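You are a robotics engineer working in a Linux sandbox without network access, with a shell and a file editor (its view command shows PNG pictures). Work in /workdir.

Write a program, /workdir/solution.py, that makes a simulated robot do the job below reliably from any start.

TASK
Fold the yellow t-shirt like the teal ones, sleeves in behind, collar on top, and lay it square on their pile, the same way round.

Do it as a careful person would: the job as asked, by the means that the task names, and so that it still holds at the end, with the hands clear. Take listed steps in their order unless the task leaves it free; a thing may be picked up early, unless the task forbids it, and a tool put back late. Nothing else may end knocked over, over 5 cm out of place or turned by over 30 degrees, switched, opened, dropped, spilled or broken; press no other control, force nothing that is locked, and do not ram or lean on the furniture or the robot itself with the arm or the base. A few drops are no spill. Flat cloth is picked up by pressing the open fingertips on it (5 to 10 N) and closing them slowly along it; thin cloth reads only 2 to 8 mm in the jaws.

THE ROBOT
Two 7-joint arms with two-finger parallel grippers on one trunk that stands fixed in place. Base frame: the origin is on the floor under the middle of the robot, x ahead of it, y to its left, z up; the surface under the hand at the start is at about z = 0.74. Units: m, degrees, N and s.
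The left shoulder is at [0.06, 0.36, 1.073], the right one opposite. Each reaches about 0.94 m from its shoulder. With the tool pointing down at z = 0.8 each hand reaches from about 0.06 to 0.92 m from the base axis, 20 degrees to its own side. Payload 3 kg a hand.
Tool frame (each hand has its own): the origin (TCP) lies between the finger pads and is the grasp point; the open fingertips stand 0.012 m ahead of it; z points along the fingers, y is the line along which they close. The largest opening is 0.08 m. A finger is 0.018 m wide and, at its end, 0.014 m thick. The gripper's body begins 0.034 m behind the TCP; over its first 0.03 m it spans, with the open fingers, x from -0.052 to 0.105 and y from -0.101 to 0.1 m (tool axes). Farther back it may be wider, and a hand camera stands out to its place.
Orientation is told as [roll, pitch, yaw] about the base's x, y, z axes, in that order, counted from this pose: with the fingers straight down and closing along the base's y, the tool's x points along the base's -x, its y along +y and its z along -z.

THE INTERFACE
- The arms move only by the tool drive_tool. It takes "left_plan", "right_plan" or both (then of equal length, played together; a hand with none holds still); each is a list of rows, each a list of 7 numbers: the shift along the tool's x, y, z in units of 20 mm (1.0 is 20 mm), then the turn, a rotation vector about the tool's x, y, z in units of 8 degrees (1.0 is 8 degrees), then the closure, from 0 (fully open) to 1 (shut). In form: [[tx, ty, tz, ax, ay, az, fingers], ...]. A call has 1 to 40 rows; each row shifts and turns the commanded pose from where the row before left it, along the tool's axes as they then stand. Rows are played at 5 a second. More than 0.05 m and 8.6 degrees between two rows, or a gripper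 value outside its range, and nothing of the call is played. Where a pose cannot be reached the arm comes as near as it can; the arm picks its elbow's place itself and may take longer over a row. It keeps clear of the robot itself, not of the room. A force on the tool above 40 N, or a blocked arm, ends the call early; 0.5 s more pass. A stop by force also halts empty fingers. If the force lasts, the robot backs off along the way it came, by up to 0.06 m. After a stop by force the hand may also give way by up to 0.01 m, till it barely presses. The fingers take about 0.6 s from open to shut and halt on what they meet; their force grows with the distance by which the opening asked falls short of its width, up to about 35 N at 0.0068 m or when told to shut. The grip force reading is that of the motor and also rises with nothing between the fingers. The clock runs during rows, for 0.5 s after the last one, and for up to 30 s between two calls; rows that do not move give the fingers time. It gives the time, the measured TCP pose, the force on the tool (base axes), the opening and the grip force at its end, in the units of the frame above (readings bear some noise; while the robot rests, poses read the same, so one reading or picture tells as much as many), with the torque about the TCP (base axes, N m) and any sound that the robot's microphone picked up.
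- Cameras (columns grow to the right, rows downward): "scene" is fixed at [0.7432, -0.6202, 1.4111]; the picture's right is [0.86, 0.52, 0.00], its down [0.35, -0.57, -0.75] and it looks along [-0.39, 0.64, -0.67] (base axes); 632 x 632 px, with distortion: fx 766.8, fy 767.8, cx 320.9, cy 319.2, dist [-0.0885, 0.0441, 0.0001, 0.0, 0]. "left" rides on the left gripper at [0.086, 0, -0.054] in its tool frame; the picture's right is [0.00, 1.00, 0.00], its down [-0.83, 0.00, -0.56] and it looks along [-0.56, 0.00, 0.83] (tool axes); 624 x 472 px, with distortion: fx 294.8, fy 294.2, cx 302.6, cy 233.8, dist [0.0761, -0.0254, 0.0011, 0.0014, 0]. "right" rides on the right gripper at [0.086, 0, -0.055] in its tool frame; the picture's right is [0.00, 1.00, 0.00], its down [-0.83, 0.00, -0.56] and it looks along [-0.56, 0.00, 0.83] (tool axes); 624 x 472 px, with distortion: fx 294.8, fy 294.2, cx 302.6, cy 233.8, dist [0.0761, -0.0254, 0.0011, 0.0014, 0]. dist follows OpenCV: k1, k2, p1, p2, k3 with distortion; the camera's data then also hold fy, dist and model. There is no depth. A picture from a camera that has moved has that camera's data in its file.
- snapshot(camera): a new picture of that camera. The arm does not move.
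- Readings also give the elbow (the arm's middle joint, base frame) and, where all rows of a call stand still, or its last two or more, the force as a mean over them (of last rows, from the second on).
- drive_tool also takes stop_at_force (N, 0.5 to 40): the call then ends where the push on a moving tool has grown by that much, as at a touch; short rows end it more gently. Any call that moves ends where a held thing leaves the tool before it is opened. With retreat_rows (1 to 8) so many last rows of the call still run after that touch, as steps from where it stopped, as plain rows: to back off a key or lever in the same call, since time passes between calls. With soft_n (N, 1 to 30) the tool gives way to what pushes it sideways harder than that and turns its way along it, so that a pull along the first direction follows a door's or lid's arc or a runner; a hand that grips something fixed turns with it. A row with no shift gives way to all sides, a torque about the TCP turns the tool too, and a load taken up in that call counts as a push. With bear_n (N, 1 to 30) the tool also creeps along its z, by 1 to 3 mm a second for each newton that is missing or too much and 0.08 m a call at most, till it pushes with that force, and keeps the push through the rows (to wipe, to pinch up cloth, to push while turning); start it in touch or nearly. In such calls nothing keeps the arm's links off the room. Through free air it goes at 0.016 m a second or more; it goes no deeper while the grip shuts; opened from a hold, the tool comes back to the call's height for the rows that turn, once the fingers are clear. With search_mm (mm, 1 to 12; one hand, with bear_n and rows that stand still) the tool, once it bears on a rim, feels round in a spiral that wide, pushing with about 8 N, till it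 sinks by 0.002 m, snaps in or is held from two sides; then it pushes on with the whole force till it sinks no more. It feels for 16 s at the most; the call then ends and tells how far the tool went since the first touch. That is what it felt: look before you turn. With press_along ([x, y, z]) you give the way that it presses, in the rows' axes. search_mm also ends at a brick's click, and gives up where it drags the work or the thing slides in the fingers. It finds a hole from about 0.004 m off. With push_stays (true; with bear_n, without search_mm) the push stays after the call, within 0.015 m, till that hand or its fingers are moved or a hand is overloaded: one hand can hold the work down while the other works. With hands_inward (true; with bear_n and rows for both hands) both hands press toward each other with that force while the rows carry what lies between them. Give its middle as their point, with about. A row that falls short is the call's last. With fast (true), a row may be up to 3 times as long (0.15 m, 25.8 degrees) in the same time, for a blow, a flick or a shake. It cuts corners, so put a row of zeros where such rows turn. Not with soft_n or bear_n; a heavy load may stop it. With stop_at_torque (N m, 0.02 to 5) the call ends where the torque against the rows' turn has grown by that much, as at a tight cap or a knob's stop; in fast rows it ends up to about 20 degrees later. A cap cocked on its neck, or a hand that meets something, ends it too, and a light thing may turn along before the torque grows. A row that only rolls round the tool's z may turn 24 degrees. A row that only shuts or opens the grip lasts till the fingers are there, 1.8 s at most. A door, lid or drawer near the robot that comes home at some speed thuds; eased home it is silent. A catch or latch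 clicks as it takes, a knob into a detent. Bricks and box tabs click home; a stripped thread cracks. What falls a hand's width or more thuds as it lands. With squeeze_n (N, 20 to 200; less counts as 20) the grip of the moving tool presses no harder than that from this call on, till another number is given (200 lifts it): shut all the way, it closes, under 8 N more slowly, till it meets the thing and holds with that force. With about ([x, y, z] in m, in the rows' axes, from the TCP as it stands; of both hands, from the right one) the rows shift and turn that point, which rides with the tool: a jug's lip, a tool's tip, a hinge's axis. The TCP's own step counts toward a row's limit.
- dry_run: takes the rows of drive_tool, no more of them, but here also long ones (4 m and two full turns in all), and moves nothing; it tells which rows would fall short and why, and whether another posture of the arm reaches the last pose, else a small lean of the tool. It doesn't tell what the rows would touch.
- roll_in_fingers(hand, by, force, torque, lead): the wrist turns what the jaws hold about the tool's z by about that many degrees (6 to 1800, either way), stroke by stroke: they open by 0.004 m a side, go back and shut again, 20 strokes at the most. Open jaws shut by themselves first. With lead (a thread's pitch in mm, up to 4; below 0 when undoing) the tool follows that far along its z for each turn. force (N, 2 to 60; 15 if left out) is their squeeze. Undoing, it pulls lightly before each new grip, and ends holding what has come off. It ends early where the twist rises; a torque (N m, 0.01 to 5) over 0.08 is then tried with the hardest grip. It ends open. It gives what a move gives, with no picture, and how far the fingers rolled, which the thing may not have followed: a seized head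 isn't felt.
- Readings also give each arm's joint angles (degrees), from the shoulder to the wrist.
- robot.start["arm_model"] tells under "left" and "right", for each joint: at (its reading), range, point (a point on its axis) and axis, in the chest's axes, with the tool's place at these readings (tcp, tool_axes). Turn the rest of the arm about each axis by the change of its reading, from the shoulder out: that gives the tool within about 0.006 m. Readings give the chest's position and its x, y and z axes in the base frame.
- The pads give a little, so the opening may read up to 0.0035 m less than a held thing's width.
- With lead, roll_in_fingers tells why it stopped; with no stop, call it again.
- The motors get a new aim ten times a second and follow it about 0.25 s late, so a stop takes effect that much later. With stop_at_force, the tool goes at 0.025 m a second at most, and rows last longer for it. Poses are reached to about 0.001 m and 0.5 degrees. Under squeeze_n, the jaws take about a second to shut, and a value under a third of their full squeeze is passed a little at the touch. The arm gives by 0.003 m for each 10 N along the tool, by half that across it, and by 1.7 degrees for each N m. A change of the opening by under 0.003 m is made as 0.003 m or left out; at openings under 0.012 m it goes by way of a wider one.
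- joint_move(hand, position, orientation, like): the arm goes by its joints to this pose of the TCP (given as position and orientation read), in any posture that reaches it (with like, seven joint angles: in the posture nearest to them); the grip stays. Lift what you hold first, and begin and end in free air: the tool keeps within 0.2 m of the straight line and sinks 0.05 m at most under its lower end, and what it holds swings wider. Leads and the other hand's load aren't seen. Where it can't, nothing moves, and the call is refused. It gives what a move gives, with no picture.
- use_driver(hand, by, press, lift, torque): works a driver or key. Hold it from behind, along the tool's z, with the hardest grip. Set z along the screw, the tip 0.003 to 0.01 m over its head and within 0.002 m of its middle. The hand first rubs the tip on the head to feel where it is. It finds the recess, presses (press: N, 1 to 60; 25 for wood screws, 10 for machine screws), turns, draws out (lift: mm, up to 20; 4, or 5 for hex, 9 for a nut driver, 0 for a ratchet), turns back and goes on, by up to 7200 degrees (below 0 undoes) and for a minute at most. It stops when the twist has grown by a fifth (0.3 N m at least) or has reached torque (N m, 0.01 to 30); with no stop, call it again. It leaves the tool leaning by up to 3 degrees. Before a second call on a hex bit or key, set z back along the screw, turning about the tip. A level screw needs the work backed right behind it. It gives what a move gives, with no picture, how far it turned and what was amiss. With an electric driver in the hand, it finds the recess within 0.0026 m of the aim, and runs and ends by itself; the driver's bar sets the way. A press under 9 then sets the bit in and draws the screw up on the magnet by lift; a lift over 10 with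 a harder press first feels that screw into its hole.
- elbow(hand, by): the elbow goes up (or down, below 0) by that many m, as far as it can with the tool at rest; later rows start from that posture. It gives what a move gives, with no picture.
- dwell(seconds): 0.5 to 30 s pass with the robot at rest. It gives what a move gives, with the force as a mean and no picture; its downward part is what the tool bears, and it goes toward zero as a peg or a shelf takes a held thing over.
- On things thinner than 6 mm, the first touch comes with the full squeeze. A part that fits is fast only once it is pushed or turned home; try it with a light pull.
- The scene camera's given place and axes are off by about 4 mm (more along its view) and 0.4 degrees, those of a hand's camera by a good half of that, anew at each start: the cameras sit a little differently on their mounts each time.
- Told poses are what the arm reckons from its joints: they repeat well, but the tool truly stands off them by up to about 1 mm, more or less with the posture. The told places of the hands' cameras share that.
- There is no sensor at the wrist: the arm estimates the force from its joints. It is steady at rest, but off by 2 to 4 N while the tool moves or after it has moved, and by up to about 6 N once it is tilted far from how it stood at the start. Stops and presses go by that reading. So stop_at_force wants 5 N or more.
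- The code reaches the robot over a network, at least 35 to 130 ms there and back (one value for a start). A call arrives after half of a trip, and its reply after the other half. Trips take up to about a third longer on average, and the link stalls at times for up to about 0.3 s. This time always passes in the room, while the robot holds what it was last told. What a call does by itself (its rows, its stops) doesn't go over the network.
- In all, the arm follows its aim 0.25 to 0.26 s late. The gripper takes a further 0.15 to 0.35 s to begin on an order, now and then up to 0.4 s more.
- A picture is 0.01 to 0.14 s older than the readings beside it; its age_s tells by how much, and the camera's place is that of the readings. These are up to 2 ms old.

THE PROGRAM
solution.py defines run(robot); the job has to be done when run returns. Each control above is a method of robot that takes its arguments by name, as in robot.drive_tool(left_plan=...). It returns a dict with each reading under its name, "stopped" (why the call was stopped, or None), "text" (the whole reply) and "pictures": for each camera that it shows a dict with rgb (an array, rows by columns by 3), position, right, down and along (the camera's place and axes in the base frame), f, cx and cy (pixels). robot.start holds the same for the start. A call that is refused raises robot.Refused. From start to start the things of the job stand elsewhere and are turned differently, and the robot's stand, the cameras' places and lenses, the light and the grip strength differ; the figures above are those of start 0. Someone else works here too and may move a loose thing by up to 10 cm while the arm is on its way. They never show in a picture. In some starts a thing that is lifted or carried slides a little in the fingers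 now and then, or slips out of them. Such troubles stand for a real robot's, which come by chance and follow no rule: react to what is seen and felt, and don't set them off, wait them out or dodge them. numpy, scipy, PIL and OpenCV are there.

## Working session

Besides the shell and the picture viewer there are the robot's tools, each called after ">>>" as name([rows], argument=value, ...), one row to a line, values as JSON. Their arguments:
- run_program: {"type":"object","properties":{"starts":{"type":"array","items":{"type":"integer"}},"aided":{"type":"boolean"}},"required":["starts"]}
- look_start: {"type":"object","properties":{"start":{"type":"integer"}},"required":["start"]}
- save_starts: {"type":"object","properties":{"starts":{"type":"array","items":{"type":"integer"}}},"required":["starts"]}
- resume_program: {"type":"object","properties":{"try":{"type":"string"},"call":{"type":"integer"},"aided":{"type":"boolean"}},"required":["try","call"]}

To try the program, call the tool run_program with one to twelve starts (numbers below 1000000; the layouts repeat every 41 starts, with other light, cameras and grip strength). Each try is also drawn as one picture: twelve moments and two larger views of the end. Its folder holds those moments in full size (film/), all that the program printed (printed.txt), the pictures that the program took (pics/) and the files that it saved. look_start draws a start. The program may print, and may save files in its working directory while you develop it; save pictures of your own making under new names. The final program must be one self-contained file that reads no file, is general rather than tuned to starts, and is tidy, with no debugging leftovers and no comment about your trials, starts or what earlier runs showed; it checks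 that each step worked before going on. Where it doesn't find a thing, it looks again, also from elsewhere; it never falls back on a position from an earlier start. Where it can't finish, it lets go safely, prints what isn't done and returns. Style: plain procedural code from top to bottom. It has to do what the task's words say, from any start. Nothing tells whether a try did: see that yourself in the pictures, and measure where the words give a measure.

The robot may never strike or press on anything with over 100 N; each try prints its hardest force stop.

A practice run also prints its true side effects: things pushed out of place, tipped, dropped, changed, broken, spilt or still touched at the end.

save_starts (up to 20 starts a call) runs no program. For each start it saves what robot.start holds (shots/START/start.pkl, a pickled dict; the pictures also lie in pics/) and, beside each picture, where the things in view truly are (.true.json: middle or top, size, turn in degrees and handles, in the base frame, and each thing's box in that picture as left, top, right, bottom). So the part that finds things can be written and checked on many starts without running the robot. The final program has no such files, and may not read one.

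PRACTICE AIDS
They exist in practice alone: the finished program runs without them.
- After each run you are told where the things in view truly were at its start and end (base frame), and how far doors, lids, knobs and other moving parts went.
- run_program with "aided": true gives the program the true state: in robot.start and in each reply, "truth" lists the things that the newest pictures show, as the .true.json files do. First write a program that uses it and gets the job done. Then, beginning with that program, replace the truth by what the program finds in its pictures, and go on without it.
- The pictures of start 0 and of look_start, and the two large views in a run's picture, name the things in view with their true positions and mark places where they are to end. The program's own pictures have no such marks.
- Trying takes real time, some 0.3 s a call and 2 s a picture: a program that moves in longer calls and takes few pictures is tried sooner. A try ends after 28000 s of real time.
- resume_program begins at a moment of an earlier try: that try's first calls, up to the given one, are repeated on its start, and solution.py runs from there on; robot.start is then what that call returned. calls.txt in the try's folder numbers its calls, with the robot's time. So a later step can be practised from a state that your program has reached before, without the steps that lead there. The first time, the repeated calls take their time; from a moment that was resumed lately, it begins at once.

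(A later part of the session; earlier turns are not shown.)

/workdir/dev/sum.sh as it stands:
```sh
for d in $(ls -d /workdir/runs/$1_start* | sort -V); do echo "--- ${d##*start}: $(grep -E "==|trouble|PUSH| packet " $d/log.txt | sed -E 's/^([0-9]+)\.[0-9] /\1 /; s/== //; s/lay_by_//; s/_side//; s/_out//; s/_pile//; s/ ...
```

```bash
cd /workdir/dev; cat p3_hands.py
```

```text
# ---------------------------------------------------------------- looking

def withdraw(goals):
    """Both hands open and go up to these stances."""
    state["closure"] = {hand: 0.0 for hand in HANDS}
    starts = {hand: raised(stance_of(hand), max(0.0, 0.9 - stance_of(hand)[2])) for hand in HANDS}
    ways = round_each_other(starts, goals)
    tried(hurry, {hand: [starts[hand]] + ways[hand] for hand in HANDS})
    for hand in ("left", "right", "left"):
        if not well_placed(hand, goals[hand]):
            tried(regain_posture, hand, goals[hand])


def pictures_from(goals):
    withdraw(goals)
    return [snapshot(hand) for hand in HANDS]


def survey():
    """Find the table's edges and the pile."""
    for x, y in ((0.38, 0.0), (0.45, -0.15), (0.35, 0.2)):
        pictures = pictures_from({"left": stance((x - 0.02, y + 0.15), 1.15, 0, (-15, 0)),
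                                  "right": stance((x + 0.02, y - 0.42), 1.15, 0)})
        table, pile = find_table(pictures), find_pile(pictures)
        if table and pile:
            room.update(table, pile=pile)
            return
    raise RuntimeError("the table with the pile is not in sight")


def look():
    """Look down at the shirt; gives the pictures and the shirt's patch."""
    for y in (0.05, -0.3, 0.3):
        pictures = pictures_from({hand: stance((room["near"] + 0.13, y + 0.17 * SIDE[hand]), 1.17, 0, (-8, 0))
                                  for hand in HANDS})
        shirt = patch(pictures, "shirt", TABLE_Z + 0.006)
        if area_of(shirt) > 0.01:
            return pictures, shirt
    raise RuntimeError("the yellow t-shirt is not in sight")


def view_pile(height=1.02):
    """A picture from over the place where the pile is expected."""
    pile, shoulder = room["pile"], SHOULDER["right"][:2]
    out = pile["middle"] + 0.065 * pile["up"] - shoulder
    spot = shoulder + unit(out) * min(np.linalg.norm(out), 0.7)
    goals = {"left": parked("left"), "right": stance(spot, height, heading(pile["up"]), -18 * pile["up"])}
    state["closure"] = {hand: 0.0 for hand in HANDS}
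    hurry({hand: [raised(stance_of(hand), max(0.0, 0.92 - stance_of(hand)[2])), goals[hand]] for hand in HANDS})
    return [snapshot("right")]


def look_at_pile(find):
    """Measure the pile from straight above it, following it if it is not where it was expected."""
    for _ in range(4):
        expected = room["pile"]["middle"]
        pile = find(view_pile()) or find(view_pile(1.14))
        if pile is None:
            survey()
            continue
        room["pile"] = pile
        if np.linalg.norm(pile["middle"] - expected) < 0.035:
            return pile
    raise RuntimeError("the pile cannot be measured")


# ---------------------------------------------------------------- handling cloth

def parked(hand):
    return stance((0.38, 0.5 * SIDE[hand]), 1.12, 0)


def other_hand(hand):
    return HANDS[hand == "left"]


def touching(hand, xy, yaw, lean=0, thickness=0.0, play=0):
    """The stance in which both fingertips touch the cloth. If the arm needs it, the tool leans across the
    closing line, and turns by up to play."""
    options = sorted(((turn, other) for turn in range(-play, play + 1, 10) for other in range(-39, 19, 3)),
                     key=lambda option: 1.5 * abs(option[0]) + abs(option[1] - lean))
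    stances = [stance(xy, TABLE_Z + thickness + TOUCH, yaw + turn, other * direction(yaw + turn))
               for turn, other in options]
    return min(stances, key=lambda s: strain(hand, s) + strain(hand, raised(s, 0.03)))


def holds(hand, thickness=0.0007):
    return state["closure"][hand] == 1 and thickness < state["reading"][hand + "_width"] < 0.025


def check_hold(hands, thickness=0.0007):
    for hand in hands:
        if not holds(hand, thickness):
            raise RuntimeError("the %s hand has not got the cloth" % hand)


def pinch(goals, opening, inward=None, feel_from=0.0):
    """Press the open fingertips on the cloth and close them; the finger on the inward side, if any, stays put."""
    for hand in goals:
        if not reaches(hand, goals[hand]):
            raise RuntimeError("the cloth lies out of the %s hand's reach" % hand)
        state["closure"][hand] = closure_for(opening)
    above = {hand: raised(s, 0.08 + feel_from) for hand, s in goals.items()}
    if len(goals) == 2:
        ways = round_each_other({hand: stance_of(hand) for hand in HANDS}, above)
    else:
        ways = {hand: [s] for hand, s in above.items()}
    hurry({hand: ways[hand] + [raised(s, -0.05), raised(s, -0.074)] for hand, s in above.items()})
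    if feel_from:
        move({hand: [s] for hand, s in goals.items()}, stop_at_force=6)
    sides = {hand: np.sign(stance_axes(s)[:2, 1] @ inward[hand]) if inward else 0 for hand, s in goals.items()}
    for settling in (6, 1, 1):
        closures = np.linspace(closure_for(opening), 1, int(opening / 0.0049) + 2).tolist()
        creep = opening / 2 / 0.02 / (len(closures) - 1)
        try:
            drive({hand: [[0, 0, 0, 0, 0, 0, closures[0]]] * settling +
                         [[0, float(side * creep), 0, 0, 0, 0, closure] for closure in closures[1:]] +
                         [[0, 0, 0, 0, 0, 0, 1.0]] * 2 for hand, side in sides.items()}, bear_n=PRESS)
            break
        except RuntimeError as stop:
            if "left the tool" not in str(stop):     # a fold that collapses between the fingers feels like a loss
                raise
            opening = max(0.0, min(state["reading"][hand + "_width"] for hand in goals) - 0.007)
    check_hold(goals)


def carry(ways, **options):
    move(ways, **options)
    check_hold(ways)


def let_go(hands, opening=0.035):
    closure = closure_for(opening)
    drive({hand: [[0, 0, 0, 0, 0, 0, closure], [0, 0, -1, 0, 0, 0, closure], [0, 0, -1.5, 0, 0, 0, closure]]
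           for hand in hands})
```

```bash
cd /workdir/dev; cat p4_job.py
```

```text
# ---------------------------------------------------------------- spreading the shirt out

def grip_for(hand, shirt, tip, turn):
    """The stance and opening that put both fingertips on cloth across a tip and leave room for a later turn."""
    across, depth = left_of(tip["out"]), 0.02 + 0.012 * (state["mishaps"] % 3)
    line = tip["at"] - depth * tip["out"] + np.arange(-0.035, 0.035, 0.001)[:, None] * across
    cloth = line[(sample(shirt.astype("f"), line) > 0.5) | (np.arange(len(line)) == 35)]
    spot, opening = cloth.mean(0), np.clip(len(cloth) * 0.001 - 0.012, 0.018, 0.04)
    return touching(hand, spot, yaw_for(hand, spot, across, turn), thickness=0.003, play=60), opening


def pinch_tip(hand, goal, opening):
    pinch({hand: goal}, opening, feel_from=0.07 if beyond(room["pile"], goal[:2]) < 0.04 else 0.02)


def take_tip(shirt, toward, hand):
    """Pinch the tip that lies farthest that way, with this hand if it reaches, and trail the shirt aside by it."""
    free = [tip for tip in tips_of(shirt) if room["near"] < tip["at"][0] < min(room["far"] - 0.1, 0.85) and
            tip["at"][1] < room["left"]]
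    tip = max(free, key=lambda tip: tip["at"] @ toward, default={"at": points_of(shirt).mean(0), "out": direction(90)})
    grips = {h: grip_for(h, shirt, tip, SIDE[h] * (100 - (SIDE[h] * heading(tip["out"]) + 10) % 360)) for h in HANDS}
    if not reaches(hand, grips[hand][0]):
        hand = other_hand(hand)
    hurry({other_hand(hand): [parked(other_hand(hand))]})
    pinch_tip(hand, *grips[hand])
    trail_aside(hand)
    return hand


def trail_aside(hand):
    """Hang the shirt from this hand and trail it to the hand's side, so that its lowest corner lies farthest off."""
    x, yaw = room["front"] + 0.1, -90 * SIDE[hand]
    right = max(room["middle"] - 0.29, corners_of(room["pile"])[:, 1].max() + 0.07)
    begin, end = (right, min(right + 0.5, room["middle"] + 0.26, room["left"] - 0.07))[::SIDE[hand]]
    lifted = raised(stance_of(hand), max(0.0, 0.95 - stance_of(hand)[2]))
    carry({hand: [lifted] + [stance((x, begin), 1.28, yaw)] * 6 +
           [stance((x, y), z, yaw) for y, z in ((begin, 1.2), (end - 0.08 * SIDE[hand], 0.86), (end, 0.82))]})


def open_out(shirt, toward, hand):
    """Take the shirt by a tip, then by the corner that hangs lowest from it; hold it taut between the two and
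    lay it down, trailing it toward the robot."""
    first = take_tip(shirt, toward, hand)
    second, held = other_hand(first), stance_of(first)[:2]
    state["closure"][second] = 0.0
    hurry({second: [stance(held + (0.04, 0.42 * SIDE[second]), 1.04, 0, (-20, 0))]})
    pictures = [snapshot(second)]
    keep("line", pictures, held)
    line = patch(pictures, "shirt", TABLE_Z + 0.008)
    if area_of(line) < 0.005:
        raise RuntimeError("the trailing end is not in sight")
    end = far_end(line, held)
    turn = wrapped(90 * SIDE[second] - heading(end["out"]))
    goal, opening = grip_for(second, line, end, turn)
    pinch_tip(second, goal, opening)
    yaws = {first: -90 * SIDE[first], second: goal[3] + turn}
    place = {"origin": np.array([room["front"] + 0.02, room["middle"]]), "up": direction(0)}
    half = hang_up(place, 0.2, 1.1, yaws, 0.22)
    carry(through([pair(place, out, half, z, yaws) for out, z in ((0.32, 1.09), (0.3, 1.03), (0.05, 0.8), (0, 0.775))]))
    let_go(HANDS)


def holding_aloft():
    return [hand for hand in HANDS if holds(hand) and stance_of(hand)[2] > PILE_Z + 0.06]


def set_down():
    """After a mishap: free both hands without letting the shirt fall."""
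    aloft = holding_aloft()[:1]
    free = [hand for hand in HANDS if hand not in aloft]
    tried(drive, {hand: [[0, 0, -0.4, 0, 0, 0, state["closure"][hand]]] for hand in free})
    tried(let_go, free, 0.055)
    for hand in aloft:
        tried(hurry, {free[0]: [shifted(stance_of(free[0]), (0, 0.1 * SIDE[free[0]]), 0.03), parked(free[0])]})
        if not tried(trail_aside, hand) and holds(hand):
            tried(move, {hand: [raised(stance_of(hand), PILE_Z + 0.06 - stance_of(hand)[2])]})
        tried(let_go, [hand])


def pair(frame, along, half, z, yaws):
    """Stances to both sides of a frame's middle line."""
    return {hand: stance(placed(frame, (along, half * SIDE[hand])), z, heading(frame["up"]) + yaws[hand])
            for hand in HANDS}


def through(pairs):
    return {hand: [p[hand] for p in pairs] for hand in HANDS}


def hang_up(frame, along, z, yaws, widest):
    """Lift what both hands hold and draw it just taut; gives half the distance between the hands."""
    starts = {hand: raised(stance_of(hand), 0.06) for hand in HANDS}
    half = min(np.linalg.norm((starts["left"] - starts["right"])[:2]) / 2 - 0.005, widest - 0.01)
    ways = round_each_other(starts, pair(frame, along, half, z, yaws))
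    carry({hand: [starts[hand]] + ways[hand] for hand in HANDS})
    carry(through([pair(frame, along, widest, z, yaws)]), stop_at_force=5)
    return np.linalg.norm((stance_of("left") - stance_of("right"))[:2]) / 2 - 0.004


def lay_by_shoulders(shirt, frame):
    """Hold the shirt up by its shoulders, so that front and back hang evenly, and lay it down hem first."""
    field, turn = outside_distance(shirt), -heading(frame["up"])
    goals, inward = {}, {}
    for hand in HANDS:
        inward[hand] = -direction(30 * SIDE[hand] - turn)
        line = placed(frame, (0.393, 0.132 * SIDE[hand])) + np.arange(-0.02, 0.06, 0.001)[:, None] * inward[hand]
        spot = line[np.argmin(np.abs(sample(field, line) + 0.018))]
        goals[hand] = touching(hand, spot, -55 * SIDE[hand] - turn, play=20)
    pinch(goals, 0.03, inward)
    yaws = {hand: -55 * SIDE[hand] for hand in HANDS}
    half = hang_up(room["flat"], 0.11, 1.16, yaws, 0.124)
    peek()
    carry(through([pair(room["flat"], out, half, z, yaws) for out, z in
                   ((-0.06, 1.16), (-0.06, 1.14), (-0.015, 1.1), (0.33, 0.795), (0.375, 0.775), (0.37, 0.765))]))
    let_go(HANDS)
```

```bash
cd /workdir/dev; cat p5_fold.py
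```

```text
# ---------------------------------------------------------------- folding

def strip_half():
    """Half the width to fold the shirt to; the folds give a little when it is lifted."""
    return room["pile"]["width"] / 2 - V["narrow"]


def tuck_side(shirt, frame, side):
    """Lift the shirt along a crease, so that side and sleeve hang from it, and lay it down on top of them.
    With the first side it is lifted clear and laid aslant, where the arms have room beside each other."""
    half, mishaps = strip_half(), state["mishaps"]

    def on_crease(along, half):
        other = edge_at(frame, shirt, min(along, 0.36), -side) if side < 0 else half
        return np.array([along, side * (half - 0.003 + np.clip(half - other, -0.008, 0.008))])

    def above(frame, inward, rise, lean=0):
        return {hand: stance(placed(frame, spots[hand] + (taut, -side * inward)), TABLE_Z + TOUCH + rise,
                             heading(frame["up"]), -side * lean * left_of(frame["up"]))
                for hand, taut in zip(HANDS, (0.004, -0.008))}

    spots = {"left": on_crease(0.385 - 0.005 * mishaps, half),
             "right": on_crease(hem_at(frame, shirt, side * half) + 0.028 + 0.008 * mishaps, half - 0.005)}
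    spots["right"][0] += max(0.0, room["near"] + 0.018 - placed(frame, spots["right"])[0])
    pinch({hand: touching(hand, placed(frame, spots[hand]), heading(frame["up"])) for hand in HANDS}, 0.045)
    check_hold(HANDS, TWO_LAYERS)
    way = [above(frame, 0.03, 0.04), above(frame, 0.12, 0.15)]
    if side > 0:
        frame = room["strip"]
        way += [above(frame, 0.25, 0.34)] * 5 + [above(frame, 0.25, 0.26), above(frame, 0.15, 0.15)]
    else:
        way += [above(frame, 0.15, 0.15)] * 3
    carry(through(way + [above(frame, 0.09, 0.12), above(frame, 0.015, 0.045, 8), above(frame, 0, 0.012, 12)]), step=0.03)
    let_go(HANDS)


def edge_fault(frame, shirt, side):
    """How far a folded edge strays from where it should run."""
    return max(abs(edge_at(frame, shirt, along, side) - strip_half()) for along in np.linspace(0.04, 0.37, 8))


def flat_frame(shirt, emblem, folded):
    """The shirt's frame, if it lies flat and face up, with this side (or none) folded under."""
    if emblem is None:
        return None
    frame = fit_flat(shirt, folded)
    faults = [frame["gaps"].mean() / 0.0058, frame["gaps"].max() / 0.022,
              np.abs(local_of(frame, emblem) - PRINT_AT).max() / 0.016,
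              max(abs(hem_at(frame, shirt, across)) for across in (-0.06, 0, 0.06)) / 0.025,
              edge_fault(frame, shirt, folded) / 0.018 if folded else 0]
    log("flat", folded, np.array(faults), local_of(frame, emblem))
    return frame if max(faults) < 1 else None


def strip_frame(shirt, emblem, leeway=1.0):
    """The shirt's frame, if it lies face up with both sides folded under."""
    if emblem is None:
        return None
    strip = box_of(shirt, room["strip"]["up"])
    frame = {"origin": strip["middle"] + strip["up"] * (strip["length"] / 2 - SHIRT_LENGTH), "up": strip["up"]}
    faults = [abs(strip["length"] - SHIRT_LENGTH) / 0.03, np.abs(local_of(frame, emblem) - PRINT_AT).max() / 0.018,
              edge_fault(frame, shirt, 1) / 0.017, edge_fault(frame, shirt, -1) / 0.017]
    log("strip", np.array(faults), strip["width"])
    return frame if max(faults) < leeway else None


def next_step(done):
    """Look at the shirt and do what brings it nearer to a strip; gives the steps done since it was last opened
    out, or None if it is a strip already."""
    pictures, shirt = look()
    emblem = find_print(pictures, shirt, TABLE_Z + 0.008)
    if strip_frame(shirt, emblem):
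        return None
    log("area", area_of(shirt), emblem, done)
    if state["mishaps"] >= 3:
        open_out(shirt, direction(100 * state["mishaps"] - 75), "right")
        return ["open"]
    for folded, side in ((1, -1), (0, 1)):
        frame = flat_frame(shirt, emblem, folded)
        if frame and done.count("tuck") < 3:
            tuck_side(shirt, frame, side)
            return done + ["tuck"]
    frame = fit_flat(shirt) if done == ["open", "shoulders"] else fit_shoulders(shirt)
    if frame and shows_front(pictures, frame):
        lay_by_shoulders(shirt, frame)
        return done + ["shoulders"]
    # A hand that takes a corner of the shirt's other side turns the shirt over.
    if frame and done == ["open"]:
        hand = HANDS[int(frame["up"][1] < 0)]
        open_out(shirt, direction(heading(frame["up"]) - 55 * SIDE[hand]), hand)
    elif done == ["open"]:
        open_out(shirt, direction(22 * (area_of(patch(pictures, "pale", TABLE_Z, shirt)) > 0.002)), "right")
    elif done:
        open_out(shirt, direction(-115), "right")
    else:
        open_out(shirt, *V["first"])
    return ["open"]


def make_strip():
    """Work the shirt until it is a strip as wide as the pile, face up and with the sleeves behind."""
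    done = []
    for _ in range(24):
        try:
            done, state["mishaps"] = next_step(done), 0
        except RuntimeError as trouble:
            log("trouble", trouble)
            state["mishaps"] += 1
            if holding_aloft():
                done = []
            set_down()
        if done is None:
            return
    raise RuntimeError("the shirt would not lie flat with its sleeves folded in")


def fold_onto_pile(shirt, frame, pile):
    """Lift the strip at both ends of its cross crease, so that it doubles, and trail it onto the pile."""
    length, opening = pile["length"] + V["long"], 0.055
    along = SHIRT_LENGTH - length
    goals = {}
    for hand in HANDS:
        across = SIDE[hand] * (edge_at(frame, shirt, along, SIDE[hand]) - 0.016)
        goals[hand] = touching(hand, placed(frame, (along, across)), heading(frame["up"]) - 90 * SIDE[hand], 8, 0.003)
    pinch(goals, opening)
    check_hold(HANDS, FOUR_LAYERS)
    half = np.linalg.norm((goals["left"] - goals["right"])[:2]) / 2
    hang, up = length - opening / 2, pile["up"]
    end = pile["middle"] + up * (length / 2 - hang)

    def over_pile(out, height):
        return {hand: stance(end + up * out + SIDE[hand] * half * left_of(up), PILE_Z + TOUCH + height,
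                             heading(up) - 90 * SIDE[hand], -16 * SIDE[hand] * left_of(up)) for hand in HANDS}

    lifted = {hand: raised(stance_of(hand), hang + 0.08) for hand in HANDS}
    ways = round_each_other(lifted, over_pile(hang + 0.03, hang + 0.03))
    carry({hand: [lifted[hand]] + ways[hand] for hand in HANDS}, step=0.03)
    peek()
    carry(through([over_pile(hang + 0.03, hang - 0.015), over_pile(hang - 0.04, hang - 0.04), over_pile(0.025, 0.04),
                   over_pile(0, 0.012)]), step=0.025)
    let_go(HANDS, 0.05)


def lies_neatly(pile):
    """Whether the folded shirt covers the pile edge to edge, with its print on top and in the middle."""
    pictures = view_pile()
    packet = find_packet(pictures)
    emblem = None if packet is None else find_print(pictures, packet, PACKET_Z + 0.01)
    if emblem is None:
        return False
    box = box_of(packet, pile["up"])
    bare = ndimage.binary_opening(on_map(pictures, "teal", PILE_Z), iterations=2)
    faults = [abs(box["length"] - pile["length"] - 0.012) / 0.022, abs(box["width"] - pile["width"] - 0.01) / 0.022,
              np.abs(local_of(frame_of(pile), corners_of(box)) - local_of(frame_of(pile), corners_of(pile))).max() / 0.025,
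              beyond(box, outline(packet)).max() / 0.015, abs(local_of(frame_of(box), emblem)[1]) / 0.02,
              outside_distance(packet)[bare].max(initial=0) / 0.045]
    log("packet", np.array(faults), box, local_of(frame_of(pile), box["middle"]), heading(box["up"]) - heading(pile["up"]))
    keep("packet", pictures, pile)
    room["under"] = local_of(frame_of(box), pile["middle"]), heading(pile["up"]) - heading(box["up"])
    return max(faults) < 1


# ---------------------------------------------------------------- sliding the pile

def push_stances(pile, shift, lean):
    """Where the right hand begins and ends a push, with its open fingertips at the foot of the pile's side."""
    sides = [(pile["up"] * sign, pile["length"]) for sign in (1, -1)]
    sides += [(left_of(pile["up"]) * sign, pile["width"]) for sign in (1, -1)]
    way, size = max(sides, key=lambda side: side[0] @ shift)
    ahead = way @ shift
    shift = way * ahead + left_of(way) * np.clip(left_of(way) @ shift, -0.2 * ahead, 0.2 * ahead)
    touch = pile["middle"] - way * (size / 2 + 0.015)
    at = stance(touch, TABLE_Z + 0.0155 + 0.00012 * lean, yaw_for("right", touch + shift / 2, left_of(way)), lean * way)
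    return shifted(at, -0.03 * way), shifted(at, shift), shift


def push_pile(shift, lean):
    """Slide the pile by about this much; the hand leans back so that its body stays off what lies on top."""
    begin, end, shift = push_stances(room["pile"], shift, lean)
    hurry({"right": [raised(begin, 0.15), raised(begin, 0.07)]})
    move({"right": [begin]}, stop_at_force=9)
    if stance_of("right")[2] < begin[2] + 0.004:
        move({"right": [end]}, step=0.018, stop_at_force=15)
        done = max(0.0, (stance_of("right")[:2] - end[:2] + shift) @ unit(shift))
        room["pile"] = dict(room["pile"], middle=room["pile"]["middle"] + done * unit(shift))
    move({"right": [shifted(stance_of("right"), -0.03 * unit(shift), rise) for rise in (0.003, 0.1)]})


def slide_pile(stops, find, lean):
    """Push the pile from stop to stop, measuring it after each push; tells whether it got to the last one."""
    for stop in stops:
        for attempt in range(4):
            if np.linalg.norm(stop - room["pile"]["middle"]) < 0.02:
                break
            if not tried(push_pile, stop - room["pile"]["middle"], max(0, lean - 4 * attempt)):
                set_down()
            look_at_pile(find)
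    return not stops or np.linalg.norm(stops[-1] - room["pile"]["middle"]) < 0.04


def way_into_reach(pile):
    """The pile's place and the stops on its shortest way to where both hands can work over it, beside the strip."""
    def cost(shifts):
        moved, faults = pile, []
        for shift in shifts:
            pushes = push_stances(moved, shift, 0)[:2]
            moved = dict(moved, middle=moved["middle"] + shift)
            pushes += push_stances(moved, -shift, LOADED_LEAN)[:2]
            faults += [3 * strain("right", s) for s in pushes] + [room["near"] + 0.015 - corners_of(moved)[:, 0].min()]
        corners = corners_of(moved)
        far_left, near_left = np.linalg.norm(corners[[0, 3]] - SHOULDER["left"][:2], axis=1)
        right_arm = corners[2] - SHOULDER["right"][:2]
        faults += [far_left - 0.87, near_left - 0.78, 0.3 - np.linalg.norm(right_arm),
                   0.001 * (heading(pile["up"]) - heading(right_arm) - 45), corners[:, 0].max() + 0.115 - room["far"],
                   3 * (local_of(room["strip"], corners)[:, 1].max() + 0.12)]
        return sum(0.1 + np.linalg.norm(shift) for shift in shifts) + 30 * np.maximum(faults, 0).sum()

    backs = [[]] + [[-pile["up"] * by] for by in (-0.12, -0.06, *np.arange(0.04, 0.23, 0.03))]
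    asides = [[]] + [[left_of(pile["up"]) * by] for by in np.arange(0.04, 0.5, 0.02)]
    shifts = min((order for back in backs for aside in asides for order in (back + aside, aside + back)), key=cost)
    return list(np.cumsum([pile["middle"]] + shifts, axis=0))


# ---------------------------------------------------------------- the job

def choose_workplace():
    """Places for the opened shirt, the flat shirt and the strip: in reach of both hands and clear of the pile."""
    edge, front = corners_of(look_at_pile(find_pile))[:, 1].max(), max(room["near"] + 0.035, 0.35)
    room.update(front=front, middle=max(0.0, edge + 0.27),
                flat={"origin": np.array([front - 0.018, max(-0.02, edge + 0.2)]), "up": direction(10)},
                strip={"origin": np.array([front, min(0.03, room["left"] - 0.36)]), "up": direction(V["slant"])})


def stack():
    """Fold the strip onto the pile; tells whether it lies there neatly."""
    for _ in range(3):
        pile = room["pile"]
        pictures, shirt = look()
        frame = strip_frame(shirt, find_print(pictures, shirt, TABLE_Z + 0.008), 1.3)
        if frame is None:
            break
        try:
            fold_onto_pile(shirt, frame, pile)
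            return lies_neatly(pile) or V["accept"]
        except RuntimeError as trouble:
            log("trouble", trouble)
            set_down()
    return False


def clear_pile():
    """Take the shirt off the pile and away from it."""
    for attempt in range(5):
        shirt = look()[1]
        if beyond(room["pile"], outline(shirt)).min() > 0.05:
            return
        try:
            let_go([take_tip(shirt, direction(50 + 40 * attempt), "left")])
        except RuntimeError:
            set_down()


def fold_and_stack():
    """Both hands cannot reach over the pile where it stands, so it is slid toward them and back again."""
    for _ in range(4):
        choose_workplace()
        make_strip()
        stops = way_into_reach(look_at_pile(find_pile))
        way_home = stops[-2::-1]
        slide_pile(stops[1:], find_pile, 0)
        if stack():
            if not slide_pile(way_home, find_loaded_pile, LOADED_LEAN):
                raise RuntimeError("the shirt lies on the pile, but the pile is not back in its place")
            if lies_neatly(room["pile"]) or V["accept"]:
                return
            way_home = stops[:1]
        clear_pile()
        look_at_pile(find_pile)
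        if not slide_pile(way_home, find_pile, 0):
            raise RuntimeError("the shirt is not on the pile, and the pile is not back in its place")
    raise RuntimeError("the shirt would not lie neatly on the pile")


def run(robot):
    state.update(robot=robot, reading=robot.start, closure={hand: 0.0 for hand in HANDS}, mishaps=0)
    room.update(far=0.83)
    try:
        survey()
        fold_and_stack()
        print("The t-shirt lies folded on the pile.")
    except RuntimeError as trouble:
        print("Not done:", trouble)
    if any(holds(hand) for hand in HANDS):
        set_down()
    withdraw({hand: parked(hand) for hand in HANDS})
```

```bash
cd /workdir/dev; cat t9.py; echo ------; cat packs.py; echo ------; cat mock.py; echo -----; cat stages.py; echo ----; cat lib.py; sh sum.sh 024
```

```text
import pickle,glob,sys,re,os
exec(open('/workdir/dev/p1_base.py').read()); exec(open('/workdir/dev/p2_see.py').read())
for run in sys.argv[1:]:
 for d in sorted(glob.glob(f'/workdir/runs/{run}_start*')):
  for f in sorted(glob.glob(d+'/l[0-9]*.pkl')):
    pics,T,rm,did=pickle.load(open(f,'rb'))
    if did!='tuck_side': continue
    pics=[read_colours(q) for q in pics]; sh=patch(pics,'shirt',.746)
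    if area_of(sh)>.088: continue
    b=box_of(sh,rm['strip']['up']); fr={"origin": b["middle"] + b["up"] * (b["length"] / 2 - SHIRT_LENGTH), "up": b["up"]}; e=find_print(pics,sh,.748)
    print(d.split('start')[-1],f[-6:-4],'w',[round(1000*(edge_at(fr,sh,a,1)+edge_at(fr,sh,a,-1))) for a in (.04,.12,.2,.3,.37)],'print',None if e is None else (1000*local_of(fr,e)).round(),'neck',T and (1000*local_of(fr,np.array(T['neck'][:2]))).round(),'top',T and T['top_z'])
  for f in sorted(glob.glob(d+'/packet*.pkl')):
    pics,T,rm,pile=pickle.load(open(f,'rb')); pics=[read_colours(q) for q in pics]; sh=find_packet(pics); fr=frame_of(pile); T=[t for t in T or [] if t['name'][0]=='y']
    print('    packet L',[round(1000*edge_at(fr,sh,a,1)) for a in (-.08,0,.04,.08)],'R',[round(1000*edge_at(fr,sh,a,-1)) for a in (-.08,0,.04,.08)],'ends',(1000*np.percentile(local_of(fr,outline(sh))[:,0],[0,100])).round(),'neck',T and (1000*local_of(fr,np.array(T[0]['neck'][:2]))).round())
------
import sys,glob,pickle
exec(open('/workdir/dev/p1_base.py').read()); exec(open('/workdir/dev/p2_see.py').read())
tiles=[]; res=float(sys.argv[2]) if len(sys.argv)>2 else 0.0012; cols=int(sys.argv[3]) if len(sys.argv)>3 else 6
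for d in sorted(glob.glob(f'/workdir/runs/{sys.argv[1]}_start*'),key=lambda s:int(s.split('start')[-1].split('_')[0])):
  fs=sorted(glob.glob(d+'/packet*.pkl'))
  for f in (fs if len(sys.argv)>4 else fs[-1:]):
    pics,T,rm,pile=pickle.load(open(f,'rb'))
    A,B=np.meshgrid(np.arange(0.16,-0.16,-res),np.arange(0.14,-0.14,-res),indexing='ij'); P=placed(frame_of(pile),np.stack([A,B],-1))
    im=cv2.remap(pics[0]['rgb'],*pixels_of(pics[0],P[...,0],P[...,1],.795),cv2.INTER_CUBIC)
    y=[t for t in T or [] if t['name'][0]=='y']
    cv2.putText(im,d.split('start')[-1]+f[-7:-4]+(' %.3f'%y[0]['top_z'] if y else ''),(3,12),0,.42,(255,255,255)); tiles.append(im)
while len(tiles)%cols: tiles.append(tiles[0]*0)
cv2.imwrite('/workdir/dev/o.png',np.vstack([np.hstack(tiles[i:i+cols]) for i in range(0,len(tiles),cols)])[:,:,::-1])
------
import sys,os,pickle,numpy as np,time
from scipy.spatial.transform import Rotation as Rot
os.makedirs('/tmp/mock_start%s'%sys.argv[1],exist_ok=True); os.chdir('/tmp/mock_start%s'%sys.argv[1]); open('log.txt','w')
sys.path.insert(0,'/workdir'); import solution as S
R0=np.diag([-1.,1,-1])
class Robot:
    class Refused(Exception): pass
    def __init__(s,seq):
        s.p={'left':np.array([.48,.01,1.05]),'right':np.array([.5,-.39,1.05])}; s.R={h:R0 for h in s.p}; s.w={h:.08 for h in s.p}; s.t=0; s.seq=seq; s.k=-1
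        s.start=s.read()
    def read(s):
        r={'time_s':s.t,'stopped':None,'text':'','pictures':{}}
        for h in s.p: r.update({h+'_position':s.p[h].tolist(),h+'_orientation':Rot.from_matrix(s.R[h]@R0).as_euler('xyz',degrees=True).tolist(),h+'_width':s.w[h],h+'_wrist_force':[0,0,0],h+'_grip_force':0,h+'_elbow':[.06,.36 if h=='left' else -.36+.1*(int(s.t)%3==0),1.39],h+'_joint angles':[0]*7})
        return r
    def dry_run(s,**k): return {'text':'ok'}
    def joint_move(s,hand,position,orientation,like):
        s.p[hand]=np.array(position); s.R[hand]=Rot.from_euler('xyz',orientation,degrees=True).as_matrix()@R0; return s.read()
    def dwell(s,**k): return s.read()
    def drive_tool(s,**k):
        m=3 if k.get('fast') else 1
        assert len({len(k[h+'_plan']) for h in s.p if h+'_plan' in k})==1
        for h in s.p:
            for r in k.get(h+'_plan',[]):
                n=len(k[h+'_plan']); assert n<=40
                assert all(type(x) in(int,float) for x in r),r
                assert np.linalg.norm(r[:3])*.02<=.05*m and np.linalg.norm(r[3:6])*8<=8.6*m and 0<=r[6]<=1,r
                s.p[h]=s.p[h]+s.R[h]@r[:3]*.02; s.R[h]=s.R[h]@Rot.from_rotvec(np.array(r[3:6])*8,degrees=True).as_matrix(); s.w[h]=max(.003,.08*(1-r[6]))
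        s.t+=n*.2+.5; return s.read()
    def snapshot(s,camera):
        if camera=='scene': return {}
        if getattr(s,'skip',0): s.skip-=1; return {}
        if camera=='left': s.k+=1; s.both=True
        pics=pickle.load(open(s.seq[min(s.k,len(s.seq)-1) if s.both else 0],'rb'))[0]
        if camera=='right': s.both=False
        return {'pictures':{camera:pics[camera=='right']}}
t=time.time(); S.run(Robot(['/workdir/runs/'+a+'.pkl' for a in sys.argv[2:]])); print(open('log.txt').read(),time.time()-t)
-----
import sys,glob,os,pickle
exec(open('/workdir/dev/p1_base.py').read())
# usage: stages.py run [starts] [looks a:b] [scale]
run=sys.argv[1]; ds=sorted(glob.glob(f'/workdir/runs/{run}_start*'),key=lambda s:int(s.split('start')[-1].split('_')[0]))
if len(sys.argv)>2 and sys.argv[2]!='all': ds=[d for d in ds if d.split('start')[-1].split('_')[0] in sys.argv[2].split(',')]
sl=slice(*[int(x) if x else None for x in (sys.argv[3] if len(sys.argv)>3 else ':').split(':')])
res=float(sys.argv[4]) if len(sys.argv)>4 else 0.003
cols=int(sys.argv[5]) if len(sys.argv)>5 else 10
tiles=[]
for d in ds:
    for f in sorted(glob.glob(d+'/l[0-9]*.pkl'))[sl]:
        pics,T,rm,did=pickle.load(open(f,'rb'))
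        X,Y=np.meshgrid(rm['near']+np.arange(0.56,-0.02,-res),np.arange(0.4,-0.22,-res),indexing='ij')
        im=cv2.remap(pics[0]['rgb'],*pixels_of(pics[0],X,Y,.746),cv2.INTER_CUBIC)
        if T:
            for p,c in zip(T['own_corners']+[T['neck']],[(255,0,0)]*2+[(0,0,255)]*2+[(0,160,0)]): cv2.circle(im,(int((Y[0,0]-p[1])/res),int((X[0,0]-p[0])/res)),2,c,-1)
        cv2.putText(im,d.split('start')[-1]+' '+f[-6:-4]+' '+did,(3,12),0,.42,(255,255,255)); tiles.append(im)
while len(tiles)%cols: tiles.append(tiles[0]*0)
cv2.imwrite('/workdir/dev/o.png',np.vstack([np.hstack(tiles[i:i+cols]) for i in range(0,len(tiles),cols)])[:,:,::-1])
----
import time, os, pickle
import numpy as np, cv2
from scipy import ndimage
from scipy.spatial.transform import Rotation as Rot
HANDS=('left','right')
R0=np.diag([-1.,1,-1])
TABLE_Z=0.74
RES=0.002; X1=1.2; Y1=0.8; NX=520; NY=900
GX,GY=np.meshgrid(X1-RES*np.arange(NX),Y1-RES*np.arange(NY),indexing='ij')
S={}
T0=time.time()
def ori(r=0,p=0,y=0): return Rot.from_euler('xyz',[r,p,y],degrees=True).as_matrix()@R0
def init(robot):
    S['robot']=robot; r=robot.start
    if 'left_position' not in r: r=robot.dwell(seconds=0.5)
    S['r']=r; S['truth']=robot.start.get('truth')
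    S['g']={h:(1. if r[h+'_grip_force']>5 else float(np.clip(1-r[h+'_width']/.08,0,1))) for h in HANDS}
    print('wall clock',time.strftime('%X'))
def pose(h): return np.array(S['r'][h+'_position']), ori(*S['r'][h+'_orientation'])
def call(**k):
    t=time.time(); t0=S['r']['time_s']
    S['r']=r=S['robot'].drive_tool(**k)
    n=len(k.get('left_plan',k.get('right_plan')))
    print('  t=%.1f rows %d real %.1f sim %.1f'%(r['time_s'],n,time.time()-t,r['time_s']-t0),*['%s %s %s w%.4f F%s'%(h[0],r[h+'_position'],r[h+'_orientation'],r[h+'_width'],r[h+'_wrist_force']) for h in HANDS if h+'_plan' in k],r['stopped'] or '',flush=True)
    extra=[l for l in r['text'].split('\n') if not l.startswith(('left_','right_','chest','time_s','left joints','right joints','stopped'))]
    if extra: print('   EXTRA',extra)
    return r
def go(paths,step=0.048,turn=8.4,**opts):
    """paths: hand -> list of (pos,R,closure)"""
    cur={h:pose(h) for h in paths}; rows={h:[] for h in paths}
    for i in range(len(next(iter(paths.values())))):
        n=1
        for h in paths:
            p,R,g=paths[h][i]
            n=max(n,int(np.ceil(np.linalg.norm(np.array(p)-cur[h][0])/step)),int(np.ceil(np.degrees(Rot.from_matrix(cur[h][1].T@R).magnitude())/turn)))
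        for h in paths:
            p,R,g=paths[h][i]; p0,Ra=cur[h]; rv=Rot.from_matrix(Ra.T@R).as_rotvec()/n
            for j in range(n):
                rows[h].append([*map(float,Ra.T@(np.array(p)-p0)/n/0.02),*map(float,np.degrees(rv)/8),float(g)])
                Ra=Ra@Rot.from_rotvec(rv).as_matrix()
            cur[h]=(np.array(p,float),R); S['g'][h]=g
    n=len(next(iter(rows.values())))
    for i in range(0,n,40):
        r=call(**{h+'_plan':rows[h][i:i+40] for h in paths},**opts)
        if r['stopped']: return False
    return True
def quick(paths): return go(paths,step=0.09,turn=18,fast=True)
def snap(c):
    r=S['robot'].snapshot(camera=c)
    if r.get('truth'):
        S['truth']=r['truth']; t=tee()
        if t: print('  truth',t['own_corners'],t['neck'],t['lies_open'],t['top_z'],{k:v for k,v in t.items() if k not in('own_corners','neck','lies_open','top_z','name','box')})
    return r['pictures'][c]
def tee():
    t=[t for t in S['truth'] or [] if t['name'].startswith('yel')]
    if t: S['tee']=t[0]
    return t[0] if t else None
def project(p,P):
    d=P-np.array(p['position'])
    z=d@np.array(p['along']); x=d@np.array(p['right'])/z; y=d@np.array(p['down'])/z
    k1,k2,p1,p2,k3=p['dist']; r=x*x+y*y
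    s=1+k1*r+k2*r*r+k3*r**3
    u=(x*s+2*p1*x*y+p2*(r+2*x*x))*p['f']+p['cx']; v=(y*s+p1*(r+2*y*y)+2*p2*x*y)*p['fy']+p['cy']
    bad=(z<0.01)|(r>2.2)
    return np.where(bad,-99,u).astype('f'),np.where(bad,-99,v).astype('f')
def ortho(p,z=TABLE_Z):
    return cv2.remap(p['rgb'],*project(p,np.dstack([GX,GY,np.full_like(GX,z)])),cv2.INTER_LINEAR)
def classes(im):
    f=np.log(cv2.GaussianBlur(im.astype('f'),(0,0),0.7)+4); a=f[...,1]-f[...,0]; b=f[...,2]-f[...,1]
    yellow=(1.1*a-b>0.31)&(b<-0.38); pink=(a-b<-0.17)&(b>-0.2); teal=(a>0.36)
    wood=(a<-0.15)&(b<-0.2)&~yellow
    return yellow,pink,teal,wood
def biggest(m):
    l,n=ndimage.label(ndimage.binary_opening(m,iterations=1))
    return l==1+np.argmax(np.bincount(l.ravel())[1:]) if n else m&False
def pinch(spots,opening=0.05,press=7,mode=0,lift=0.02):
    g=1-opening/.08; zc=TABLE_Z+0.015
    quick({h:[([*xy,zc+0.07],R,g),([*xy,zc+lift],R,g)] for h,(xy,R) in spots.items()})
    if mode==0: rows=[[0,0,0,0,0,0,g]]*7+[[0,0,0,0,0,0,(1+g)/2],[0,0,0,0,0,0,1.]]
    if mode==1: rows=[[0,0,0,0,0,0,g]]*7+[[0,0,0,0,0,0,1.]]
    if mode==2: rows=[[0,0,0,0,0,0,g]]*7+[[0.02*(-1)**i,0,0,0,0,0,float(c)] for i,c in enumerate(np.linspace(g,1,7)[1:])]+[[0,0,0,0,0,0,1.]]*2
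    call(**{h+'_plan':rows for h in spots},bear_n=press)
    for h in spots: S['g'][h]=1.

SH={'left':np.array([0.06,0.36,1.073]),'right':np.array([0.06,-0.36,1.073])}
SIDE={'left':1,'right':-1}
class Trouble(Exception): pass
def unit(v): v=np.array(v,float); return v/max(np.linalg.norm(v),1e-9)
def heading(v): return np.degrees(np.arctan2(v[1],v[0]))
def span(h,p,R):
    z=R[:,2]; v=SH[h]-(np.array(p)-0.207*z)
    return np.linalg.norm(v-0.088*unit(v-(v@z)*z))
def aim(h,p,yaw):
    out=unit((np.array(p)-SH[h])*[1,1,0]); ax=np.array([out[1],-out[0],0]); best=None
    Rv=ori(0,0,yaw); s=span(h,p,Rv)
    for lean in (range(0,80) if s>0.45 else range(0,-30,-1)):
        R=Rot.from_rotvec(np.radians(lean)*ax).as_matrix()@Rv; s=span(h,p,R)
        top=np.array(p)-0.25*R[:,2]
        shelf=min(top[2]-1.35,top[0]-(S.get('near',0.24)+0.21))
        bad=max(s-0.695,0.235-s,shelf)
        if bad<=0: return R
        if best is None or bad<best[0]: best=bad,R
    return best[1]
def fit_yaw(h,p,yaw):
    mid=heading(np.array(p[:2])-SH[h][:2])-45*SIDE[h]
    return mid+np.clip((yaw-mid+180)%360-180,-150,150)
def yaw_of(h):
    p,R=pose(h); z=R[:,2]; ax=np.cross(z,[0,0,-1.])
    Rv=Rot.from_rotvec(unit(ax)*np.arccos(np.clip(-z[2],-1,1))).as_matrix()@R
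    mid=heading(p-SH[h])-45*SIDE[h]
    return mid+(heading(-Rv[:,0])-mid+180)%360-180
def route(ways,step=0.048,turn=8.):
    """ways: hand -> list of (x,y,z,yaw); gives dense poses"""
    cur={h:np.r_[pose(h)[0],yaw_of(h)] for h in ways}; out={h:[] for h in ways}
    for i in range(len(next(iter(ways.values())))):
        n=max(int(np.ceil(max(np.linalg.norm((ways[h][i]-cur[h])[:3])/step,abs(ways[h][i][3]-cur[h][3])/turn,1))) for h in ways)
        for h in ways:
            for q in np.linspace(cur[h],ways[h][i],n+1)[1:]: out[h].append((q[:3],aim(h,q[:3],q[3]),S['g'][h]))
            cur[h]=np.array(ways[h][i],float)
    return out
_call=call
def call(**k):
    r=_call(**k)
    if 'out of reach' in r['text'] or (r['stopped'] and 'as was asked' not in r['stopped']): raise Trouble(r['stopped'] or 'reach')
    return r
def quick(paths): return go(paths,step=0.1,turn=22,fast=True)
def fly(ways): return quick(route(ways,0.095,18))
def look(name=None):
    for h in HANDS: S['g'][h]=0.
    x=S['near']+0.13
    P=route({h:[(*pose(h)[0][:2],max(pose(h)[0][2],0.9),yaw_of(h)),(x,S['yc']+0.17*SIDE[h],1.17,0)] for h in HANDS},0.095,18)
    for h in HANDS: P[h][-1]=(P[h][-1][0],ori(0,8,0),0.)
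    quick(P)
    pics=[snap(h) for h in HANDS]
    if name: pickle.dump((pics,S.get('tee'),S['near'],S['yc']),open(name+'.pkl','wb'))
    return pics
def clear_view(p):
    m=np.full(p['rgb'].shape[:2],255,np.uint8)
    for poly in ([(0,405),(130,298),(212,298),(205,402),(150,410),(125,472),(0,472)],[(624,415),(485,298),(400,298),(408,402),(465,410),(490,472),(624,472)]):
        cv2.fillPoly(m,[np.array(poly)],0)
    return m
def shirt_mask(pics,z=TABLE_Z+0.005):
    vote=np.zeros(GX.shape); seen=np.zeros(GX.shape)
    for p in pics:
        uv=project(p,np.dstack([GX,GY,np.full_like(GX,z)]))
        y,pk,_,_=classes(p['rgb']); ok=cv2.remap(clear_view(p),*uv,cv2.INTER_NEAREST)>0
        vote+=cv2.remap((y|pk).astype('f'),*uv,cv2.INTER_LINEAR)*ok; seen+=ok
    return ndimage.binary_fill_holes(biggest(ndimage.binary_closing(vote>np.maximum(seen-0.7,0.5),iterations=1)))
def outline(m):
    c=max(cv2.findContours(m.astype('u1'),cv2.RETR_EXTERNAL,cv2.CHAIN_APPROX_NONE)[0],key=len)[:,0]
    return c[:,1],c[:,0]
def tips(m,rad=0.036):
    i,j=outline(m); k=int(rad/RES); a,b=np.mgrid[-k:k+1,-k:k+1]; d=(a*a+b*b<=k*k).astype('f'); d/=d.sum()
    f=[cv2.filter2D(m.astype('f'),-1,w.astype('f'))[i,j] for w in (d,d*a,d*b)]
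    fr=ndimage.gaussian_filter1d(f[0],1.5,mode='wrap')
    ks=np.where((fr==ndimage.minimum_filter1d(fr,25,mode='wrap'))&(fr<0.43))[0]
    return [(np.array([GX[i[k],j[k]],GY[i[k],j[k]]]),unit([f[1][k],f[2][k]]),fr[k]*360) for k in ks]
def pinch_pose(h,xy,yaw):
    p=np.r_[xy,TABLE_Z+0.015]; yaw=fit_yaw(h,p,yaw); az=heading(p-SH[h]); best=None
    for t in np.linspace(0,1,7):
        for lean in (0,5,-5,10,-10,15,-15,20,25,30,35,40):
            R=ori(0,-lean,yaw+t*(az-yaw)); s=span(h,p,R)
            bad=max(s-0.705,0.225-span(h,p+[0,0,0.07],R),0)*1e4+abs(lean)+abs(t*(az-yaw))*.5
            if best is None or bad<best[0]: best=bad,R,yaw+t*(az-yaw)
    return best[1],best[2]
def pinch(spots,opening=0.045,press=7,mode=0):
    g=1-opening/.08; zc=TABLE_Z+0.015
    for h in spots: S['g'][h]=g
    PP={h:pinch_pose(h,*spots[h]) for h in spots}
    P=route({h:[(*spots[h][0],zc+0.08,PP[h][1])] for h in spots},0.095,18)
    for h in spots: P[h][-1:]=[(np.r_[spots[h][0],zc+dz],PP[h][0],g) for dz in (0.08,0.03,0.008)]
    quick(P)
    still=lambda c,n=1:{h+'_plan':[[0,0,0,0,0,0,c]]*n for h in spots}
    if mode==0:
        call(**still(g,1),bear_n=press); call(**still(1.),bear_n=press)
    if mode==1:
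        call(**still(1.),bear_n=press)
    if mode==2:
        call(**still(g,1),bear_n=press); call(**still(1.))
    if mode==3:
        go({h:[(np.r_[spots[h][0],zc-0.002],PP[h][0],g)]*2 for h in spots}); call(**still(1.))
    for h in spots: S['g'][h]=1.
def release(hands,opening=0.04):
    g=1-opening/.08
    go({h:[(*pose(h),g),(pose(h)[0]-0.045*pose(h)[1][:,2],pose(h)[1],g)] for h in hands})
--- 1: 8 open;53 open;103 open;147 open;195 shoulders;221 tuck;248 tuck;273 push;293 fold_onto;323 packet [0.314 0.951 1.187 0.433 0.224 0.   ];323 push;343 packet [0.268 0.759 1.064 0.444 0.241 0.   ];
--- 7: 7 open;61 open;116 open;164 shoulders;186 shoulders;207 open;261 shoulders;283 tuck;310 tuck;336 push;359 fold_onto;
--- 10: 8 open;60 open;110 open;153 open;209 open;267 shoulders;288 tuck;316 tuck;340 push;357 fold_onto;
--- 12: 8 open;60 open;107 open;156 shoulders;177 tuck;198 open;248 shoulders;274 tuck;302 tuck;329 push;352 fold_onto;382 packet [0.056 0.588 0.954 0.386 0.571 0.   ];382 push;
--- 15: 7 open;55 open;103 open;156 open;205 open;260 shoulders;280 tuck;309 tuck;335 push;351 push;371 fold_onto;
--- 17: 7 open;60 open;111 shoulders;130 tuck;159 shoulders;159 trouble the cloth lies out of the right hand's reach;159 set_down;164 shoulders;164 trouble the cloth lies out of the right hand's reach;164 set_down;170 tuck;195 push;218 fold_onto;222 trouble stopped in row 10 (left hand): the arm was blocked (arm near the oth;222 set_down;227 fold_onto;257 packet [0.093 1.075 1.153 0.574 0.239 0.   ];257 push;278 packet [0.051 0.651 0.933 0.631 0.44  0.   ];
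--- 19: 8 open;62 open;115 open;170 open;220 open;279 open;335 open;
--- 26: 10 open;60 open;106 shoulders;127 tuck;156 tuck;182 push;200 push;224 fold_onto;253 packet [0.234 0.384 0.276 0.827 0.2   0.   ];253 push;273 push;291 packet [0.224 0.3   0.267 0.472 0.225 0.   ];
--- 27: 8 open;53 open;105 open;153 open;205 shoulders;226 shoulders;247 open;298 shoulders;319 tuck;343 tuck;364 push;381 push;
--- 28: 8 open;62 open;107 shoulders;128 tuck;153 tuck;180 open;235 shoulders;257 tuck;288 tuck;309 push;334 push;355 fold_onto;
--- 30: 7 open;59 open;108 open;152 open;199 open;245 open;295 open;351 open;
--- 39: 8 open;54 open;85 trouble the left hand has not got the cloth;85 set_down;91 open;141 open;196 shoulders;222 tuck;248 tuck;273 push;300 fold_onto;331 packet [0.412 0.212 0.293 1.298 0.123 0.   ];331 push;355 packet [0.285 0.001 0.356 0.984 0.114 0.   ];
```

```bash
cd /workdir; python3 dev/t9.py 024; python3 dev/packs.py 024 0.001 4; ls runs | tail -30; nproc
```

```text
1 07 w [168, 172, 177, 180, 178] print [265.  -8.] neck [422.  10.] top 0.774
    packet L [91, 100, 104, 106] R [99, 111, 111, 104] ends [-120.  120.] neck [120.   4.]
    packet L [91, 98, 100, 108] R [99, 110, 110, 100] ends [-117.  121.] neck [120.   7.]
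10 08 w [169, 178, 173, 168, 162] print [264. -10.] neck [423.   4.] top 0.768
12 09 w [161, 160, 166, 168, 167] print [261.  -2.] neck [421.  -2.] top 0.765
    packet L [90, 101, 106, 106] R [90, 98, 101, 100] ends [-114.  123.] neck [119.  -5.]
15 08 w [160, 171, 180, 184, 182] print [272.  -8.] neck [417.   5.] top 0.768
17 07 w [195, 200, 189, 184, 177] print [268. -10.] neck [411.   5.] top 0.774
    packet L [95, 102, 111, 98] R [96, 105, 111, 111] ends [-116.  120.] neck [115.  -8.]
    packet L [91, 98, 104, 96] R [99, 108, 113, 109] ends [-118.  119.] neck [118. -10.]
26 05 w [164, 168, 172, 171, 178] print [262.  -6.] neck [407.   3.] top 0.766
    packet L [88, 93, 99, 100] R [85, 88, 92, 88] ends [-109.  114.] neck [102.  -1.]
    packet L [87, 93, 96, 94] R [86, 90, 92, 89] ends [-109.  113.] neck [103.  -1.]
27 10 w [178, 186, 183, 179, 172] print [264.   4.] neck [420.   2.] top 0.764
28 05 w [182, 182, 181, 179, 179] print [265. -22.] neck [409.  -3.] top 0.772
28 09 w [172, 174, 171, 171, 171] print [263. -13.] neck [418.  -7.] top 0.765
39 07 w [171, 173, 174, 175, 176] print [263.  -5.] neck [422.   0.] top 0.765
    packet L [87, 96, 105, 108] R [86, 94, 98, 103] ends [-105.  117.] neck [119.   1.]
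    packet L [91, 90, 92, 97] R [82, 99, 107, 60] ends [-109.  120.] neck [122. -14.]
7 09 w [161, 165, 169, 169, 171] print [261.  -9.] neck [421.   5.] top 0.763
022_start1
022_start12
022_start15
022_start17
022_start26
022_start27
022_start30
022_start31
022_start39
022_start5
022_start6
022_start7
023_start12
023_start135
023_start176
023_start217
023_start53
023_start94
024_start1
024_start10
024_start12
024_start15
024_start17
024_start19
024_start26
024_start27
024_start28
024_start30
024_start39
024_start7
2
```

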